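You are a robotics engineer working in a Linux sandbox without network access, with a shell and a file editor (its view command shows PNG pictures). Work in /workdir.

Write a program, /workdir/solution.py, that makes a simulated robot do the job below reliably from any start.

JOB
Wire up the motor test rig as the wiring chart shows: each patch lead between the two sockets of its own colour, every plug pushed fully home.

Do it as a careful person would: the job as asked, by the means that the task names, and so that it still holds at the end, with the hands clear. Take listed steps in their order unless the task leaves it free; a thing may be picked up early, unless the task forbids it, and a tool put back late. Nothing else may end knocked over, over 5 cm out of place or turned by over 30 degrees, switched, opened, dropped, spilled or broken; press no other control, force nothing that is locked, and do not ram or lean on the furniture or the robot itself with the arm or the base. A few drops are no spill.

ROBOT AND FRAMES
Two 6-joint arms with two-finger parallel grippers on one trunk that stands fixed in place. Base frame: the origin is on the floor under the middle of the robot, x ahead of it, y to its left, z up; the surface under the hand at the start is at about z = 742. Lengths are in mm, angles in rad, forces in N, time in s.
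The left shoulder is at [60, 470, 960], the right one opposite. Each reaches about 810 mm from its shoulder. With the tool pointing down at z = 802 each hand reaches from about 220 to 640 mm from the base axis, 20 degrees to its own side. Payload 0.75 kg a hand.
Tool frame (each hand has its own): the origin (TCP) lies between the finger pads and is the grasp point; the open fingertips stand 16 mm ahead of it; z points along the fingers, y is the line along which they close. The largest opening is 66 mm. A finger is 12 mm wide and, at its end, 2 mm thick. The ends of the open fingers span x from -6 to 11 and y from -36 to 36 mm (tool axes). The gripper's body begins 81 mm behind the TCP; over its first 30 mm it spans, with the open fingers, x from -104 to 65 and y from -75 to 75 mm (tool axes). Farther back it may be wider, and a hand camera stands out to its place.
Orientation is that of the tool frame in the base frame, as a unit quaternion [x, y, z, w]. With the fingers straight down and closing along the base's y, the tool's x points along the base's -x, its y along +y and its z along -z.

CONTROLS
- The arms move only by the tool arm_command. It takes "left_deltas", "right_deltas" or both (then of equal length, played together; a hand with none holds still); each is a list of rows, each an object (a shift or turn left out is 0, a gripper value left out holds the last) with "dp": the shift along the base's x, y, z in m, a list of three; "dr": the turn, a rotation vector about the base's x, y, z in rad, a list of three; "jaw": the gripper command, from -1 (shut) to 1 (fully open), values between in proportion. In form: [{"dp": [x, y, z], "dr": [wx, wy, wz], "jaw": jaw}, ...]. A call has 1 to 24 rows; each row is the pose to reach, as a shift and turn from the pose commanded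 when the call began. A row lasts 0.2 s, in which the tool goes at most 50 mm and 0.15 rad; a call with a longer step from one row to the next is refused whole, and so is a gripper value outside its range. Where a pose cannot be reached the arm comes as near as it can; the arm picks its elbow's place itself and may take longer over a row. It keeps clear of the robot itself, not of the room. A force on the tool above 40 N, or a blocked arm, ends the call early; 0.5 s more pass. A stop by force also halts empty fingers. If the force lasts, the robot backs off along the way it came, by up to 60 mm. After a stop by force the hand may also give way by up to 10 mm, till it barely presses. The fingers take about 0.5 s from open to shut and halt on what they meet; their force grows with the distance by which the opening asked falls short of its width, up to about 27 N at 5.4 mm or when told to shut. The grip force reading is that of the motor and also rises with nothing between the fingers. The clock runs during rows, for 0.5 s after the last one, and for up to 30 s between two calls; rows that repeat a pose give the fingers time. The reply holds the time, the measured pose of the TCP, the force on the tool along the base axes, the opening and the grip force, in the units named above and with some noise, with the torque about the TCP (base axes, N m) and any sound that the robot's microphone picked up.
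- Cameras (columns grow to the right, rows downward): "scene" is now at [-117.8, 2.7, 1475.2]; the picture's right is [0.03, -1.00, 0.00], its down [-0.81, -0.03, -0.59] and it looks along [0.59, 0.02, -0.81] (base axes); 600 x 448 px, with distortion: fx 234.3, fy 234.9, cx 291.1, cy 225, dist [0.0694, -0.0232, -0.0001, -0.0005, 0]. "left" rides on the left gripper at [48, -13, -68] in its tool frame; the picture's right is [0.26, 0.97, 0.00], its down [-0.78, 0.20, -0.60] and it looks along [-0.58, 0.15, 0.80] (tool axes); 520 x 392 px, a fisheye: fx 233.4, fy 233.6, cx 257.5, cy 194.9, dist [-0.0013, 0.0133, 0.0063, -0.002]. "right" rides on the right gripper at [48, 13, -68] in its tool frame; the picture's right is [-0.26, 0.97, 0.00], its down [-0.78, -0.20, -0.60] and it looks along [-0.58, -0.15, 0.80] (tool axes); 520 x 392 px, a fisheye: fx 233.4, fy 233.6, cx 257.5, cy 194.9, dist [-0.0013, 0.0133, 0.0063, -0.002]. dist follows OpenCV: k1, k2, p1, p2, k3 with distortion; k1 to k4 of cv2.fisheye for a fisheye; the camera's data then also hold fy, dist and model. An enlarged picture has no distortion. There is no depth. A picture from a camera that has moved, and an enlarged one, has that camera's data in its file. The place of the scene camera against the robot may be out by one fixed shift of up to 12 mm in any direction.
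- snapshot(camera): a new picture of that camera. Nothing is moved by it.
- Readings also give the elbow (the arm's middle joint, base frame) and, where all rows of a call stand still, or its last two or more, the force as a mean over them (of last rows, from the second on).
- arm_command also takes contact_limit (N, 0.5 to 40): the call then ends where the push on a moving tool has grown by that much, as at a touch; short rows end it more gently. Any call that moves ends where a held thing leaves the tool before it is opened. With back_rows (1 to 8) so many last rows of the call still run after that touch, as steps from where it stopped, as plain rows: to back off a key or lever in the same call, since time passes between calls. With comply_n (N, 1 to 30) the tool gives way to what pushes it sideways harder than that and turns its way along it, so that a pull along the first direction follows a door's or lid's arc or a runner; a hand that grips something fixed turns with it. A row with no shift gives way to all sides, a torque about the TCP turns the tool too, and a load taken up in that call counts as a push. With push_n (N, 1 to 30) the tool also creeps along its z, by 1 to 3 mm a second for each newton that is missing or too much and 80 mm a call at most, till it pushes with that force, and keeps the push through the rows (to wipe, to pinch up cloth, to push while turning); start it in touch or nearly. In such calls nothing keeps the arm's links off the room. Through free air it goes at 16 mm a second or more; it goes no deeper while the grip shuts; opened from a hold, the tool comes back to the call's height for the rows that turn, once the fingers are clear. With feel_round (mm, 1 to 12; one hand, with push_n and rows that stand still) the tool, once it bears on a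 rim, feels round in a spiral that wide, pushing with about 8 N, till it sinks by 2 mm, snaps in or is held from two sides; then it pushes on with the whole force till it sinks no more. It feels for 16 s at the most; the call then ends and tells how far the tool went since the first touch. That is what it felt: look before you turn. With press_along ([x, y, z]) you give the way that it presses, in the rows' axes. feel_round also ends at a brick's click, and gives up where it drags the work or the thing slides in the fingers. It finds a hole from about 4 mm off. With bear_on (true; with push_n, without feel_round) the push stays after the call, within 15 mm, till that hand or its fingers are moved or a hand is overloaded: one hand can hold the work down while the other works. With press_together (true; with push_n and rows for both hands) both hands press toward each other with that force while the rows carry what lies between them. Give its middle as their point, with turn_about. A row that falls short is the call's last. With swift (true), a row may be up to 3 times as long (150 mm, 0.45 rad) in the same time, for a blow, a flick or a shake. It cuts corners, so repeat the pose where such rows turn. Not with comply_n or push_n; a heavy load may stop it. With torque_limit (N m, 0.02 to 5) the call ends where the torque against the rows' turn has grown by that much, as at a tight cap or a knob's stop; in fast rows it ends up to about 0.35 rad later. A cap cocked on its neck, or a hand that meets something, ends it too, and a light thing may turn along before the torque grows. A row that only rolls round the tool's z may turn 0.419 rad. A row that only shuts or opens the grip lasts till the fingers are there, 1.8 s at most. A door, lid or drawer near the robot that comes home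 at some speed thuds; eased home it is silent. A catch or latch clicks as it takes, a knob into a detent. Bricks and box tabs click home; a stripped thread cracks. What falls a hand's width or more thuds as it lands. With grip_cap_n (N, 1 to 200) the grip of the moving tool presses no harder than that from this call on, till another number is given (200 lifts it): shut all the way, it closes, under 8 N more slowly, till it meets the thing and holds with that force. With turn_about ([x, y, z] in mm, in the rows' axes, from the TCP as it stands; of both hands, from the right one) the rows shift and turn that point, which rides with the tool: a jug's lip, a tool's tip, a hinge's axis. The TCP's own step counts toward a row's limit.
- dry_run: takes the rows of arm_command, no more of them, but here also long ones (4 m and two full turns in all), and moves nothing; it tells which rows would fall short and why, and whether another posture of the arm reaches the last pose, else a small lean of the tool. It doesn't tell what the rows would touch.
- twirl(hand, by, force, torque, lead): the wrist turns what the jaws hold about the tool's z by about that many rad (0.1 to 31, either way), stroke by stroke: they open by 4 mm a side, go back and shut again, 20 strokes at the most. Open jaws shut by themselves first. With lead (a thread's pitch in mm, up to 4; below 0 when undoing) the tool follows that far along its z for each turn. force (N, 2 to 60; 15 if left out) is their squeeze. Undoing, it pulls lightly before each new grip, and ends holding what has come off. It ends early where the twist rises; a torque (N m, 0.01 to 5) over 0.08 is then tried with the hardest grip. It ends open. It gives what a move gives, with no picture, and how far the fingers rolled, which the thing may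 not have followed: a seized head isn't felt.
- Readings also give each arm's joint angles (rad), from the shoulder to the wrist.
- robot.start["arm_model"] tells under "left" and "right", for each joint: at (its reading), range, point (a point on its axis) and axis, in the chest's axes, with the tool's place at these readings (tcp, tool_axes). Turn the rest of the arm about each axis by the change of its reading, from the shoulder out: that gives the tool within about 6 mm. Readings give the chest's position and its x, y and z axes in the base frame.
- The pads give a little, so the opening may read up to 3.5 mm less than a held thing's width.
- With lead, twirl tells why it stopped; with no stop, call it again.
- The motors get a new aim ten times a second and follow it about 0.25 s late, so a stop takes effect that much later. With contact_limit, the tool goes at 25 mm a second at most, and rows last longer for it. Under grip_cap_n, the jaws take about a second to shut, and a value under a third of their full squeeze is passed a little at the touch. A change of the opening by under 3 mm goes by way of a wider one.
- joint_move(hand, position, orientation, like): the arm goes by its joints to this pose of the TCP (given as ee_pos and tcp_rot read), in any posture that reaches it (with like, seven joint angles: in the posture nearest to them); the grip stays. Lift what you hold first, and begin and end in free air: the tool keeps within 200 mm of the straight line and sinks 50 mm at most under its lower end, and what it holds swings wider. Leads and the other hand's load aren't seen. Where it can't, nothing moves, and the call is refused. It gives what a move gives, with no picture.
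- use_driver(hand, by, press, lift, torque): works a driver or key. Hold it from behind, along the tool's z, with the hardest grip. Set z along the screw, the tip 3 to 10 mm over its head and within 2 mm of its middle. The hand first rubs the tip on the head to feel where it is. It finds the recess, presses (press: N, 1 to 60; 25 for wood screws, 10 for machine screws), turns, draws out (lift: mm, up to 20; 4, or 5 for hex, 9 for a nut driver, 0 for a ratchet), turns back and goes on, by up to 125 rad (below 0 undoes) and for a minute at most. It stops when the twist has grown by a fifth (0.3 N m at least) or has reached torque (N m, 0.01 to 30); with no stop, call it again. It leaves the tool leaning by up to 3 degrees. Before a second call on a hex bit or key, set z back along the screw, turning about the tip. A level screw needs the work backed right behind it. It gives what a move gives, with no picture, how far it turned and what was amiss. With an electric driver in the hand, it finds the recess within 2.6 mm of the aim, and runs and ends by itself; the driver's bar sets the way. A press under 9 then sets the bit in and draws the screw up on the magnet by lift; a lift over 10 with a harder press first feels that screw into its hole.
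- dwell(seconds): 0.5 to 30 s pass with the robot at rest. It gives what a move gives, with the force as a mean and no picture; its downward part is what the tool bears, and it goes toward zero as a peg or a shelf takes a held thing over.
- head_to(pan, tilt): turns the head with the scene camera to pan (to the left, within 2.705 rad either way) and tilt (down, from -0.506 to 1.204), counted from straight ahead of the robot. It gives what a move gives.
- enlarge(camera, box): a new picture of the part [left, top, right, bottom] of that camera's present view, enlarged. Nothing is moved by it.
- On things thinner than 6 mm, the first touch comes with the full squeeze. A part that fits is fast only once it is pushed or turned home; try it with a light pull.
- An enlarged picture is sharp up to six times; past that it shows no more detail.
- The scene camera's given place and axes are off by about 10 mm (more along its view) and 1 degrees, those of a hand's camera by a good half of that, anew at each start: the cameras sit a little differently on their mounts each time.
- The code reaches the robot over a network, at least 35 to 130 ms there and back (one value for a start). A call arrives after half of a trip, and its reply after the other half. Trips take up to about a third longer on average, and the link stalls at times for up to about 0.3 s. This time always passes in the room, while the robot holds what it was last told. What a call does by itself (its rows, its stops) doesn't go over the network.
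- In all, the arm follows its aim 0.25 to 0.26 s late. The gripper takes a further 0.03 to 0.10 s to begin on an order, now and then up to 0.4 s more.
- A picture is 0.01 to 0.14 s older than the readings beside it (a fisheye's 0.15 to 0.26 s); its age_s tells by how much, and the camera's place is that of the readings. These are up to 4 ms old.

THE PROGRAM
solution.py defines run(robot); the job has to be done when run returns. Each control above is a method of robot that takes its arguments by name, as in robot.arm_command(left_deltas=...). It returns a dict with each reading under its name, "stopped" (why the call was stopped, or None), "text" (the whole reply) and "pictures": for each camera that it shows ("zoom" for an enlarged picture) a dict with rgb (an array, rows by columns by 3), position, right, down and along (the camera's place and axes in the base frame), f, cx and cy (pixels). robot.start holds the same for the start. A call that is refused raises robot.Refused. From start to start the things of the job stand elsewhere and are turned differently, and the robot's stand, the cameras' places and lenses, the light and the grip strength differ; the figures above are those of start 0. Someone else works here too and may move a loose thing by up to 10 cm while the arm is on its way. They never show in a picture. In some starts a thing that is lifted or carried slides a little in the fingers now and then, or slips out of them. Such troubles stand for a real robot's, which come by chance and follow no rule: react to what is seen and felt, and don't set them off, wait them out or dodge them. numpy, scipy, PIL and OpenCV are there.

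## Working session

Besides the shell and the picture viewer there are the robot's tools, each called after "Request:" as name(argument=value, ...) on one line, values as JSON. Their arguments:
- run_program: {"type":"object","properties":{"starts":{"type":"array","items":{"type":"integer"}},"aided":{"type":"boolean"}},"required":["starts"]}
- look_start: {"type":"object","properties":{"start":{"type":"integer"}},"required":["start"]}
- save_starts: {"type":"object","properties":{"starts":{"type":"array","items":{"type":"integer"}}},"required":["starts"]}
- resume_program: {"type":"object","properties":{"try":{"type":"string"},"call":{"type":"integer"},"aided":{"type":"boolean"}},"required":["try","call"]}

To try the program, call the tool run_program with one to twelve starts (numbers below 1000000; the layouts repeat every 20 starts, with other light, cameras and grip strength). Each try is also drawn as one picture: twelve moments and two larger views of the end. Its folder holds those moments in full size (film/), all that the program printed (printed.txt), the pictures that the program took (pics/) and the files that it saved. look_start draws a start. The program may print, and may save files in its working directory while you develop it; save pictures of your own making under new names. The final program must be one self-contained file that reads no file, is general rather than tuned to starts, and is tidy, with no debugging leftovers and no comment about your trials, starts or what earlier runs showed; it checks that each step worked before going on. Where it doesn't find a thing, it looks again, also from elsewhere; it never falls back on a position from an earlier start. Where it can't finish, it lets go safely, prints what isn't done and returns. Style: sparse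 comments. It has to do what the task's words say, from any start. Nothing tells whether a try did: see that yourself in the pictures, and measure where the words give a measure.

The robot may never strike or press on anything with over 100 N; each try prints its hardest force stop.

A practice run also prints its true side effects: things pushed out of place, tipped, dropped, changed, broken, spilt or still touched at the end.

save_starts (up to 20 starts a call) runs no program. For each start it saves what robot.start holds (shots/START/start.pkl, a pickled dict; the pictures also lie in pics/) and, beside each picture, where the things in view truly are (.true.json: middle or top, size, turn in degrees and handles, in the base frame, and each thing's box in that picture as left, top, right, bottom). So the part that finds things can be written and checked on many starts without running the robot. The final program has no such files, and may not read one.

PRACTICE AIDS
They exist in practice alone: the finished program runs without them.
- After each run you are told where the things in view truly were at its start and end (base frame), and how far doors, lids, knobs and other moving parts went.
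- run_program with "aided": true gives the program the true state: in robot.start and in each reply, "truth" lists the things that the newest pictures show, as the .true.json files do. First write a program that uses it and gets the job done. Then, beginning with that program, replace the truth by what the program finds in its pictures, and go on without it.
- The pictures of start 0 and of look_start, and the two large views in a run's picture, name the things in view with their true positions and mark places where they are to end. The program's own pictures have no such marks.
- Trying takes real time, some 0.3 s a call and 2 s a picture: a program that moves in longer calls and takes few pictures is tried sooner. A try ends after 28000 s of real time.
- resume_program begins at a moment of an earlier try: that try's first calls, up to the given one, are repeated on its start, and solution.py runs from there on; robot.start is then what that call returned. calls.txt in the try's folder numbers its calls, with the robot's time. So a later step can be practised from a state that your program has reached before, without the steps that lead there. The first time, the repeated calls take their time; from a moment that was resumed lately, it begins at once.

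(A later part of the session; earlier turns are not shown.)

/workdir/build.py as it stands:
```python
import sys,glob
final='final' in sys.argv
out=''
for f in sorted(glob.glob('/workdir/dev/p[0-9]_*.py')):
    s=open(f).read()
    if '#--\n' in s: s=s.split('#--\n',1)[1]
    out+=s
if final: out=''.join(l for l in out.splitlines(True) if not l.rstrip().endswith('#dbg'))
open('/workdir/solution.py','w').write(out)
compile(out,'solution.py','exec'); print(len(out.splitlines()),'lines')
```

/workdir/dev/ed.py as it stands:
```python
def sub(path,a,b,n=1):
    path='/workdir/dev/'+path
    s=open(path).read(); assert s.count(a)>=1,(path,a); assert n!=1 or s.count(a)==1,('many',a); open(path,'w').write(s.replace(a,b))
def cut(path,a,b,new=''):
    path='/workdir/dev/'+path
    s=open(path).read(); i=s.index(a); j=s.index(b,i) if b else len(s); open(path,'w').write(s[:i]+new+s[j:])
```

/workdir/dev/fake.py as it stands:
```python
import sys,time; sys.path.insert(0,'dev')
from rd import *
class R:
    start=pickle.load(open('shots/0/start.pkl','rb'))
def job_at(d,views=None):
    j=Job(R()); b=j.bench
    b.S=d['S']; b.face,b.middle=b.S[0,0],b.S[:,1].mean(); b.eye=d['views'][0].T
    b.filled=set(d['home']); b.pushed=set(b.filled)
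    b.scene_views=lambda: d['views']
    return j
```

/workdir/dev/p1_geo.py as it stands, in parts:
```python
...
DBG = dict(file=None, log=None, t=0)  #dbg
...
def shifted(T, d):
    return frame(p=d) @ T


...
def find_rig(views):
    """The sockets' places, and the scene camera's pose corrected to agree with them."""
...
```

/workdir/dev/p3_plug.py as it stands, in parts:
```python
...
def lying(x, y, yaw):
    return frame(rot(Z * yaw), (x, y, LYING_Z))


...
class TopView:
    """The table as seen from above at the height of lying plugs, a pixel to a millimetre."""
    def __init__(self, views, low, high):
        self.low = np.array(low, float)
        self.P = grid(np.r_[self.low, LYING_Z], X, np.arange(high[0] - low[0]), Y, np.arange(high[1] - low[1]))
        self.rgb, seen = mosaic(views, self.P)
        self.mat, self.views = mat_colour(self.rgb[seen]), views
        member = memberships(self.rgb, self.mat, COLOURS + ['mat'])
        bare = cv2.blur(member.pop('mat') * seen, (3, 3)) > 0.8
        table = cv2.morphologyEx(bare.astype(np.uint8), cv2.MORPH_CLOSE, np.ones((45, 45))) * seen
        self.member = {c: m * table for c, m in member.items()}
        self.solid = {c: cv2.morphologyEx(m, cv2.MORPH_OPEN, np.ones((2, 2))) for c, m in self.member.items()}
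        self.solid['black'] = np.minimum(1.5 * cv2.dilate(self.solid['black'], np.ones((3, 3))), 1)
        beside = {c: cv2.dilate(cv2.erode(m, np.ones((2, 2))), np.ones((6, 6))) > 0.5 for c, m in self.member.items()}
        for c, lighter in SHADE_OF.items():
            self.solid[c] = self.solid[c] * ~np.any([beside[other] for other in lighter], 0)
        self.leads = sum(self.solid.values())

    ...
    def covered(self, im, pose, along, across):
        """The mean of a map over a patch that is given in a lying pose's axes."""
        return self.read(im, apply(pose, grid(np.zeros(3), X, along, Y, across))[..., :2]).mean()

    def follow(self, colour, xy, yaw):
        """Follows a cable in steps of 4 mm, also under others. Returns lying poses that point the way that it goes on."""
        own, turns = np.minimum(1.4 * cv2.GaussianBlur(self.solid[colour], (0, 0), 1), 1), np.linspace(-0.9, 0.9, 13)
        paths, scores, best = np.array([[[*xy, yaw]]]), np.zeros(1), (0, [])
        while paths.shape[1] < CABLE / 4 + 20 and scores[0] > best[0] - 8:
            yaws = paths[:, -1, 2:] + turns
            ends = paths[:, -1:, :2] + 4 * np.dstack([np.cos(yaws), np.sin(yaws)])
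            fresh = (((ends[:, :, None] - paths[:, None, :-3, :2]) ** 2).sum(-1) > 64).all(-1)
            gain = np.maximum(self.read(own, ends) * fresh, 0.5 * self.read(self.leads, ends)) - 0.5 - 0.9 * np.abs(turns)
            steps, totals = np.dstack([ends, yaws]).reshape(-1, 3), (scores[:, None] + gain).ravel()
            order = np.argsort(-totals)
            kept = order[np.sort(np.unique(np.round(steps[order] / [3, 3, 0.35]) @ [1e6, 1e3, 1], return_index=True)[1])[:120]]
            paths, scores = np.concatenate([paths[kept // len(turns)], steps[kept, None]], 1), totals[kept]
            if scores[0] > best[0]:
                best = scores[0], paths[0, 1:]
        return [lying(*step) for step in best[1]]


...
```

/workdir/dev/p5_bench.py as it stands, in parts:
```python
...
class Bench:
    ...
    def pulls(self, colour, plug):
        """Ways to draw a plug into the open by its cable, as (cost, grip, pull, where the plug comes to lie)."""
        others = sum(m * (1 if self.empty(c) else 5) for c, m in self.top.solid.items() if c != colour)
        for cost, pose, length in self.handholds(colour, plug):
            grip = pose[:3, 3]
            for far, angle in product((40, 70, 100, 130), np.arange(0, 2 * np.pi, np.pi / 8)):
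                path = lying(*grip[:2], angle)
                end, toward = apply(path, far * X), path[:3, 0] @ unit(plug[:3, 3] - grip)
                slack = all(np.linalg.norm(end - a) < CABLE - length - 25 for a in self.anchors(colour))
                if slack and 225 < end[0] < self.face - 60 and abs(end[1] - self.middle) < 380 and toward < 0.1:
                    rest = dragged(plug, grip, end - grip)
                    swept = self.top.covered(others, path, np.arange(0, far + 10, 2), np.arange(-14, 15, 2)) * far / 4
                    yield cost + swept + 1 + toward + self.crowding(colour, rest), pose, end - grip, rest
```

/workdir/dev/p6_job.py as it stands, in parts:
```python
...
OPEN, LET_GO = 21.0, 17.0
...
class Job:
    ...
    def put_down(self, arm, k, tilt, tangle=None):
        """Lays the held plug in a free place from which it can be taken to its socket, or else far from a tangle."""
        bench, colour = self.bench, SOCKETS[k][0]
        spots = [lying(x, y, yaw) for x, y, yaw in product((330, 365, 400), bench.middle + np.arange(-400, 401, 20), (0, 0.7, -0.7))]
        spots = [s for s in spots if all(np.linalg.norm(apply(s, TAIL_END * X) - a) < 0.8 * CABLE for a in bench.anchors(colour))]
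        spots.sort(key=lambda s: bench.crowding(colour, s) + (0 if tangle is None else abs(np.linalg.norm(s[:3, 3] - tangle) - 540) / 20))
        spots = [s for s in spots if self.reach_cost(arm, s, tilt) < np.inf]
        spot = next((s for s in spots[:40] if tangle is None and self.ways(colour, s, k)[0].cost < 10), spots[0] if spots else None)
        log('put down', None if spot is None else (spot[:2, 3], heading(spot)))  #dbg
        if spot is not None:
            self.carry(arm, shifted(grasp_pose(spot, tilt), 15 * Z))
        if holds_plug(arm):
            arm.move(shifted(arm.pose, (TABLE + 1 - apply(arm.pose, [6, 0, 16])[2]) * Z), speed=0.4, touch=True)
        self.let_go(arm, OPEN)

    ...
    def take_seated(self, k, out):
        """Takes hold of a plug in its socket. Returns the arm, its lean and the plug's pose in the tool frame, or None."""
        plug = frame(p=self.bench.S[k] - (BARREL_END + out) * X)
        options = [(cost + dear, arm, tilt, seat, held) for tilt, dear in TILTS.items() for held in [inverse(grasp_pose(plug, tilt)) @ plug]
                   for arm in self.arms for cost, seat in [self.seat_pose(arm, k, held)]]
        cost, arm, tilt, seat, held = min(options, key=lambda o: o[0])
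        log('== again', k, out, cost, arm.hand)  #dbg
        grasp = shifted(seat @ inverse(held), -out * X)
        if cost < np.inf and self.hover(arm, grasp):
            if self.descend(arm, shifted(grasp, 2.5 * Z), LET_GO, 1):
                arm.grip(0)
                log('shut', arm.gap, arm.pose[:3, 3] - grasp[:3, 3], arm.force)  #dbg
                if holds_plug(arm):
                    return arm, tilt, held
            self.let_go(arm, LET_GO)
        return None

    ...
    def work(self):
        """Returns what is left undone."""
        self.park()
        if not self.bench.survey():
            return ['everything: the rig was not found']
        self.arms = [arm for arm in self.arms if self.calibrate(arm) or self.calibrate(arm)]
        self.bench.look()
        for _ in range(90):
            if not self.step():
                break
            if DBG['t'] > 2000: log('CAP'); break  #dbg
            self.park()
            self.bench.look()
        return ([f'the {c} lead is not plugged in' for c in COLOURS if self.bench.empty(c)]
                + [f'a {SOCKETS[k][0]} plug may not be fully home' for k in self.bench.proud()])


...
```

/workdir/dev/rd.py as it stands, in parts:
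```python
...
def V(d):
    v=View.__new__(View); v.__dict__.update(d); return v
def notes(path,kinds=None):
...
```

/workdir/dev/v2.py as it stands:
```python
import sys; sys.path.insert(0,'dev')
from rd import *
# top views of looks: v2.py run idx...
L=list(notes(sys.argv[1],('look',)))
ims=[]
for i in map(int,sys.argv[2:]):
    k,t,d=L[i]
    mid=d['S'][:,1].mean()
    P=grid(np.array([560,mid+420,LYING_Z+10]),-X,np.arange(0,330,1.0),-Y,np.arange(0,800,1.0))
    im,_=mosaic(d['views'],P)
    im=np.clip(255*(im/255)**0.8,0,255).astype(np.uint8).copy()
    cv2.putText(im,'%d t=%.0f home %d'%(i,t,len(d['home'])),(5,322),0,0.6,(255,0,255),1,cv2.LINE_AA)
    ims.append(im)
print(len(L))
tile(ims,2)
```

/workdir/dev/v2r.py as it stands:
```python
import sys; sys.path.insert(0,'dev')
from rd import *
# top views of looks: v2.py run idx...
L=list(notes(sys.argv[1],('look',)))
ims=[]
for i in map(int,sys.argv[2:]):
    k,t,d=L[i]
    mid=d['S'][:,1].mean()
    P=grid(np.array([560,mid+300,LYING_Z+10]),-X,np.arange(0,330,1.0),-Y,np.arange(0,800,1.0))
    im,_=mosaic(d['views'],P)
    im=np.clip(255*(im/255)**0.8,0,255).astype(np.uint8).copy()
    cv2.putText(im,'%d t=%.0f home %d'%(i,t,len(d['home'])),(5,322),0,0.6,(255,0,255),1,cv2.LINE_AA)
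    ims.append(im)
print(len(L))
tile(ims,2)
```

View /workdir/view/b.png

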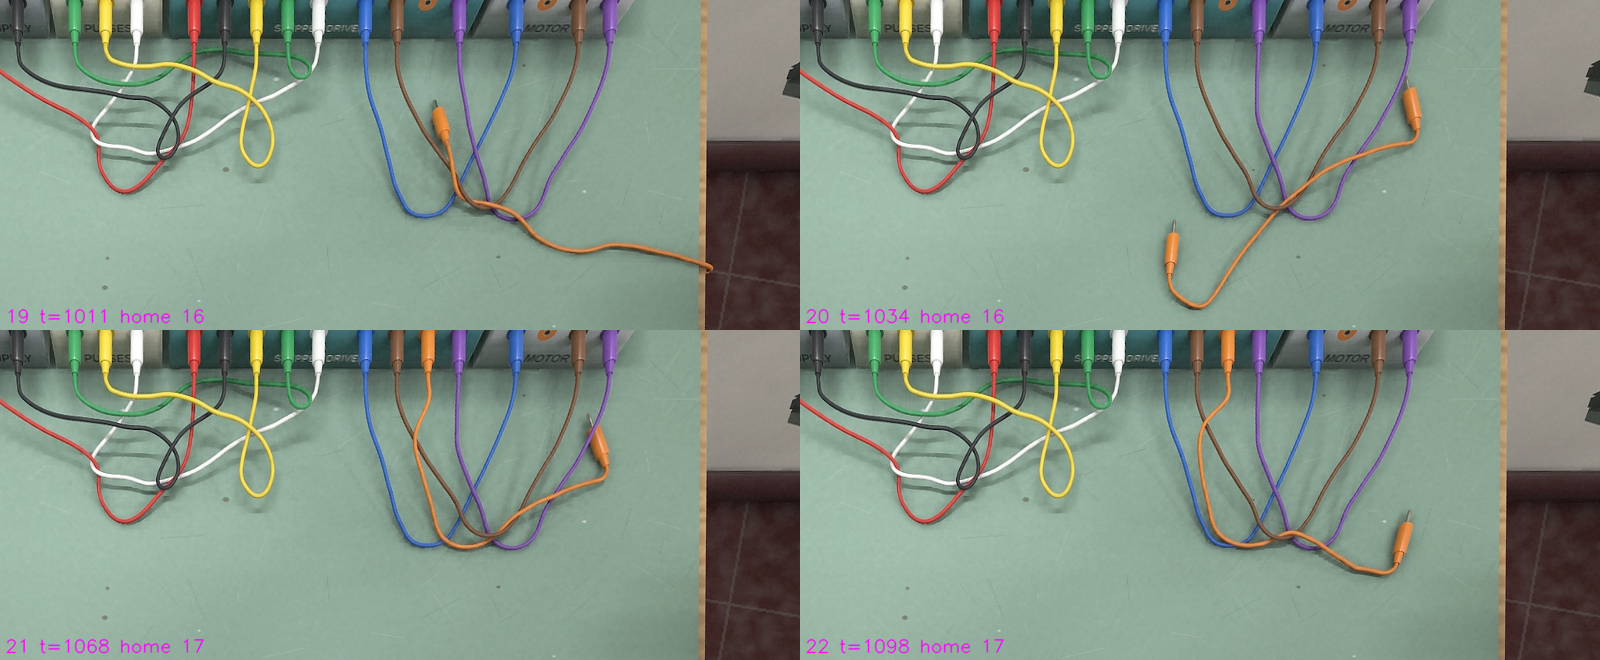

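```bash
cd /workdir && python3 - <<'EOF'
import sys; sys.path.insert(0,'dev')
from ed import *
sub('p3_plug.py','''        self.member = {c: m * table''','''        self.table = table.astype(np.float32)
        self.member = {c: m * table''')
sub('p3_plug.py','''    def follow(self''','''    def on_table(self, point, margin):
        """Whether the mat goes on for a margin on either side of a point."""
        return self.covered(self.table, lying(365, point[1], 0), np.arange(-40, 41, 10), [-margin, margin]) > 0.7

    def follow(self''')
sub('p5_bench.py','and abs(end[1] - self.middle) < 380 and toward < 0.1:','and toward < 0.1 and self.top.on_table(end, 30):')
sub('p6_job.py','''np.arange(-400, 401, 20), (0, 0.7, -0.7))]''','''np.arange(-440, 441, 20), (0, 0.7, -0.7))
                 if bench.top.on_table((x, y), 55)]''')
sub('p6_job.py','shifted(grasp, 2.5 * Z), LET_GO, 1)','shifted(grasp, 0.5 * Z), LET_GO, 1)')
EOF
cat > dev/g16.py <<'EOF'
import sys; sys.path.insert(0,'dev')
from fake import *
DBG['log']=open('/dev/null','w')
for run in sys.argv[1:]:
    L=list(notes(run,('look',)))
    for _,t,d in (L[0],L[len(L)//2],L[-1]):
        mid=d['S'][:,1].mean(); top=TopView(d['views'],(200,mid-520),(640,mid+520))
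        ys=np.arange(-700,700,5); ok=np.array([top.on_table((0,y),55) for y in ys]); g=ys[ok]
        print(run[5:],'mid %.0f'%mid,g.min(),g.max(),'holes',(~ok[(ys>g.min())&(ys<g.max())]).sum(),end=' | ')
    rig=find_rig([V(dict(v.__dict__,T=v.told)) for v in L[0][2]['views']])
    print('rig',None if rig is None else rig[0][0]-L[0][2]['S'][0])
EOF
python3 dev/g16.py runs/017_* runs/018_* | cut -c1-220
```

```text
017_start31 mid -17 -365 445 holes 0 | 017_start31 mid -17 -365 445 holes 0 | 017_start31 mid -17 -365 445 holes 0 | rig [0. 0. 0.]
017_start32 mid 4 -345 465 holes 0 | 017_start32 mid 4 -345 465 holes 0 | 017_start32 mid 4 -345 465 holes 0 | rig [-0.04 -0.04  0.  ]
017_start33 mid -88 -440 375 holes 0 | 017_start33 mid -88 -440 375 holes 0 | 017_start33 mid -88 -440 375 holes 0 | rig [-0.03  0.06  0.  ]
017_start34 mid -68 -420 395 holes 0 | 017_start34 mid -68 -420 395 holes 0 | 017_start34 mid -68 -420 395 holes 0 | rig [ 0.04 -0.    0.  ]
017_start35 mid -97 -445 365 holes 0 | 017_start35 mid -97 -445 365 holes 0 | 017_start35 mid -97 -445 365 holes 0 | rig [ 0.   -0.04  0.  ]
017_start36 mid 19 -330 480 holes 0 | 017_start36 mid 19 -330 480 holes 0 | 017_start36 mid 19 -330 480 holes 0 | rig [ 0.04 -0.19  0.  ]
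017_start37 mid -73 -425 390 holes 0 | 017_start37 mid -73 -425 390 holes 0 | 017_start37 mid -73 -425 390 holes 0 | rig [ 0.   -0.08  0.  ]
017_start64 mid -30 -380 430 holes 0 | 017_start64 mid -30 -380 430 holes 0 | 017_start64 mid -30 -380 430 holes 0 | rig [0.12 0.05 0.  ]
018_start38 mid -58 -410 405 holes 0 | 018_start38 mid -58 -410 405 holes 0 | 018_start38 mid -58 -410 405 holes 0 | rig [0.15 0.01 0.  ]
018_start39 mid -49 -400 415 holes 0 | 018_start39 mid -49 -400 415 holes 0 | 018_start39 mid -49 -400 415 holes 0 | rig [0.04 0.05 0.  ]
018_start40 mid -21 -370 440 holes 0 | 018_start40 mid -21 -370 440 holes 0 | 018_start40 mid -21 -370 440 holes 0 | rig [0.07 0.02 0.  ]
018_start41 mid -130 -480 330 holes 0 | 018_start41 mid -130 -480 330 holes 0 | 018_start41 mid -130 -480 330 holes 0 | rig [0.08 0.05 0.  ]
018_start42 mid 61 -290 525 holes 0 | 018_start42 mid 61 -290 525 holes 0 | 018_start42 mid 61 -290 525 holes 0 | rig [0. 0. 0.]
018_start43 mid -88 -435 375 holes 0 | 018_start43 mid -88 -435 375 holes 0 | 018_start43 mid -88 -435 375 holes 0 | rig [0.   0.06 0.  ]
018_start45 mid 58 -290 520 holes 0 | 018_start45 mid 58 -295 520 holes 0 | 018_start45 mid 58 -290 520 holes 0 | rig [-0.11  0.03  0.  ]
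018_start46 mid -95 -445 365 holes 0 | 018_start46 mid -95 -445 365 holes 0 | 018_start46 mid -95 -445 365 holes 0 | rig [0.3  0.04 0.  ]
018_start47 mid -36 -385 425 holes 0 | 018_start47 mid -36 -385 425 holes 0 | 018_start47 mid -36 -385 425 holes 0 | rig [0.2  0.02 0.  ]
018_start48 mid -137 -485 325 holes 0 | 018_start48 mid -137 -485 325 holes 0 | 018_start48 mid -137 -485 325 holes 0 | rig [ 0.12 -0.07  0.  ]
018_start49 mid -124 -475 340 holes 0 | 018_start49 mid -124 -475 340 holes 0 | 018_start49 mid -124 -475 340 holes 0 | rig [-0.07  0.01  0.  ]
018_start50 mid 10 -340 475 holes 0 | 018_start50 mid 10 -340 475 holes 0 | 018_start50 mid 10 -340 475 holes 0 | rig [ 0.24 -0.01  0.  ]
```

```bash
cd /workdir && python3 dev/resume.py 018_start48 913.6
```

```text
1516 lines
left 0.4721477556748823
right 0.24579016125409225
```

Request:
resume_program(try="018_start48", call=543)

```text
start 48: the program ran to its end; ended at 1051 s after 115 calls; force stops 0; side effects: none; picture: runs/021_start48/film.png
truly, at the start (base frame, mm): red patch lead middle [259.0, 1.0, 745.0]; red plug middle [355.0, 57.0, 748.0], turned -73.0 degrees; red plug middle [372.0, 26.0, 751.0], turned -67.0 degrees; black patch lead middle [434.0, 214.0, 744.0]; black plug middle [512.0, 296.0, 748.0], turned -52.0 degrees; black plug middle [539.0, 263.0, 748.0], turned -52.0 degrees; yellow patch lead middle [334.0, -136.0, 745.0]; yellow plug middle [445.0, -101.0, 748.0], turned -85.0 degrees; yellow plug middle [446.0, -142.0, 748.0], turned -82.0 degrees; green patch lead middle [323.0, 122.0, 744.0]; green plug middle [431.0, 158.0, 748.0], turned -82.0 degrees; green plug middle [437.0, 117.0, 748.0], turned -82.0 degrees; white patch lead middle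 [339.0, 25.0, 745.0]; white plug middle [451.0, 5.0, 748.0], turned -107.0 degrees; white plug middle [439.0, -27.0, 748.0], turned -112.0 degrees; blue patch lead middle [316.0, -286.0, 744.0]
truly, at the end (base frame, mm): red patch lead middle [420.0, 53.0, 764.0]; red plug middle [508.0, 170.0, 784.0], turned -89.0 degrees; red plug middle [508.0, -30.0, 784.0], turned -90.0 degrees; black patch lead middle [434.0, 26.0, 776.0]; black plug middle [508.0, 140.0, 784.0], turned -90.0 degrees; black plug middle [508.0, -60.0, 784.0], turned -91.0 degrees; yellow patch lead middle [435.0, -58.0, 778.0]; yellow plug middle [508.0, -90.0, 784.0], turned -90.0 degrees; yellow plug middle [508.0, 55.0, 784.0], turned -84.0 degrees; green patch lead middle [473.0, -42.0, 770.0]; green plug middle [508.0, -120.0, 784.0], turned -90.0 degrees; green plug middle [508.0, 85.0, 784.0], turned -90.0 degrees; white patch lead middle [429.0, -24.0, 766.0]; white plug middle [508.0, 25.0, 784.0], turned -90.0 degrees; white plug middle [508.0, -150.0, 784.0], turned -91.0 degrees; blue patch lead middle [403.0, -268.0, 763.0]
[] []
```

```bash
cd /workdir && grep -v "settle\|order\|stands\|no tug" runs/021_start48/log.txt | cut -c1-170 | head -50; python3 dev/v2r.py runs/021_start48 11 12 13 -1 2>&1 | tail -1
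```

```text
 914.7 == haul orange
 914.7 == again 12 0 0.3 right
 940.1 down miss [ 1.32 -0.72 -0.12] tip z 36.4 [-3.5 -1.3  2.6]
 942.0 shut 9.9 [1.19 0.51 0.78] [-3.47 -0.94  0.7 ]
 944.4 PULLED OUT 12
 944.4 put down (array([ 365.  , -476.59]), np.float64(0.7))
 956.8 == tug orange 1 [ 380. -200.] [-120.  -50.] right 30 plug [ 449. -135.] to [ 343. -204.]
 969.5 down miss [3.89 0.72 1.18] tip z 1.2 [-7.  -8.7 15.3]
 971.5 tug grip 1.6 tip z 1.7
 979.4 tugged 1.6 [-115.21  -48.23    6.78] [ 6.5  1.5 -4.8]
 986.9 == way orange cost 2.4 [ 327.64 -181.44] 25 to 12 -254.0 right 15
 992.4 hover orange share 0.94 h 0.4 shift [ 1.35 -0.62  0.43] [-0.62  1.36  0.19] q [ 0.91  0.26  2.2  -0.22  0.47  0.71]
 992.4   room [12.77  0.    5.    5.  ]
 996.0 down miss [ 0.9  -0.71  1.05] tip z 1.0 [-8.  -8.7 13.9]
 997.9 shut 9.9 [ 2.9  -0.72  1.36] [-2.34 -2.68  2.96]
 998.9 drawn share 0.96 [ 0.08 -0.18 -0.86] [ 0.    1.79 -0.49] q [ 0.93  0.37  2.25 -0.43  0.33  0.95]
 998.9 overlaid 0.00
1002.8 held share 0.94 [-0.19  0.03  0.32] [-0.    0.46 -0.05] q [ 0.56  0.49  1.86 -0.25  0.58  0.79]
1002.8 socket [0.   0.13 0.29] [0.95 0.88]
1007.0 entry [-3.59 -0.07 -0.13]
1010.6   press 11 0 [10.95 -0.37  0.44] [-0.08 -0.89  0.69] [-8.35  0.28 -4.  ] 
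1012.1   press 16 0 [17.19 -0.28  0.12] [ 0.08 -0.76  0.79] [-17.52  -1.33  -3.91] SNAP
1013.9   press 2 0 [17.16 -0.51  0.07] [ 0.02 -0.22  0.18] [-7.1 -2.7  1.8] SNAP
1019.8 == way orange cost 2.0 [ 398.69 -452.44] 21 to 15 -369.0 right 8
1024.3 hover orange share 0.94 h -0.0 shift [ 0.13 -0.31  0.03] [-0.56  1.48  1.32] q [-0.01  0.18  2.32  0.17  0.53 -0.5 ]
1024.3   room [13.73  0.    5.    5.  ]
1027.5 down miss [ 0.63  0.09 -0.15] tip z -0.2 [-6.6 -0.4 11.5]
1029.5 shut 10.0 [2.41 0.69 0.05] [-4.77 -0.38  6.05]
1030.5 drawn share 0.92 [ 2.33 -0.02  0.44] [ 0.    1.66 -0.73] q [-0.05  0.3   2.39  0.27  0.33 -0.67]
1030.5 overlaid 0.00
1034.2 held share 0.96 [ 0.33 -0.24 -0.51] [ 0.   -0.48 -0.04] q [ 0.27  0.41  1.97 -0.03  0.6   0.32]
1034.2 socket [0.   0.23 0.21] [0.96 0.87]
1038.3 entry [-4.36 -0.52  0.1 ]
1041.9   press 11 0 [ 9.32 -0.64  0.77] [ 0.33 -0.92  0.1 ] [-10.01  -1.38  -3.41] 
1043.5   press 16 0 [16.22 -0.59  0.57] [ 0.55 -1.04 -0.13] [-21.42  -2.77  -1.7 ] SNAP
1045.2   press 2 0 [17.49 -0.63  0.32] [ 0.02 -0.26 -0.1 ] [-7.1 -1.7  2.4] SNAP
15
```

View /workdir/view/b.png

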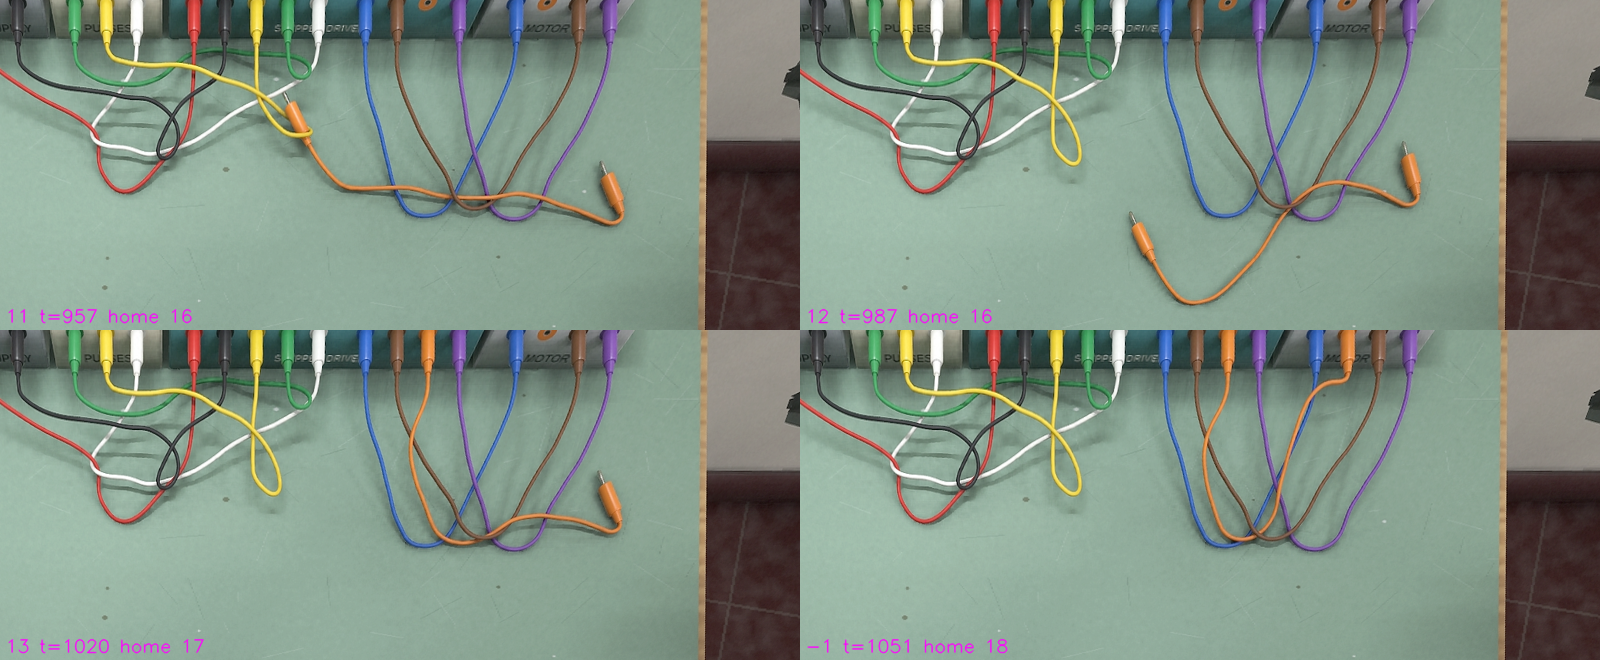

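```bash
cd /workdir && sed -i 's/for _ in range(90):/for _ in range(110):/' dev/p6_job.py && python3 build.py && mkdir -p dev/old/022 && cp dev/p[0-9]_*.py dev/old/022/ && cp solution.py dev/old/solution_022.py
```

```text
1516 lines
```

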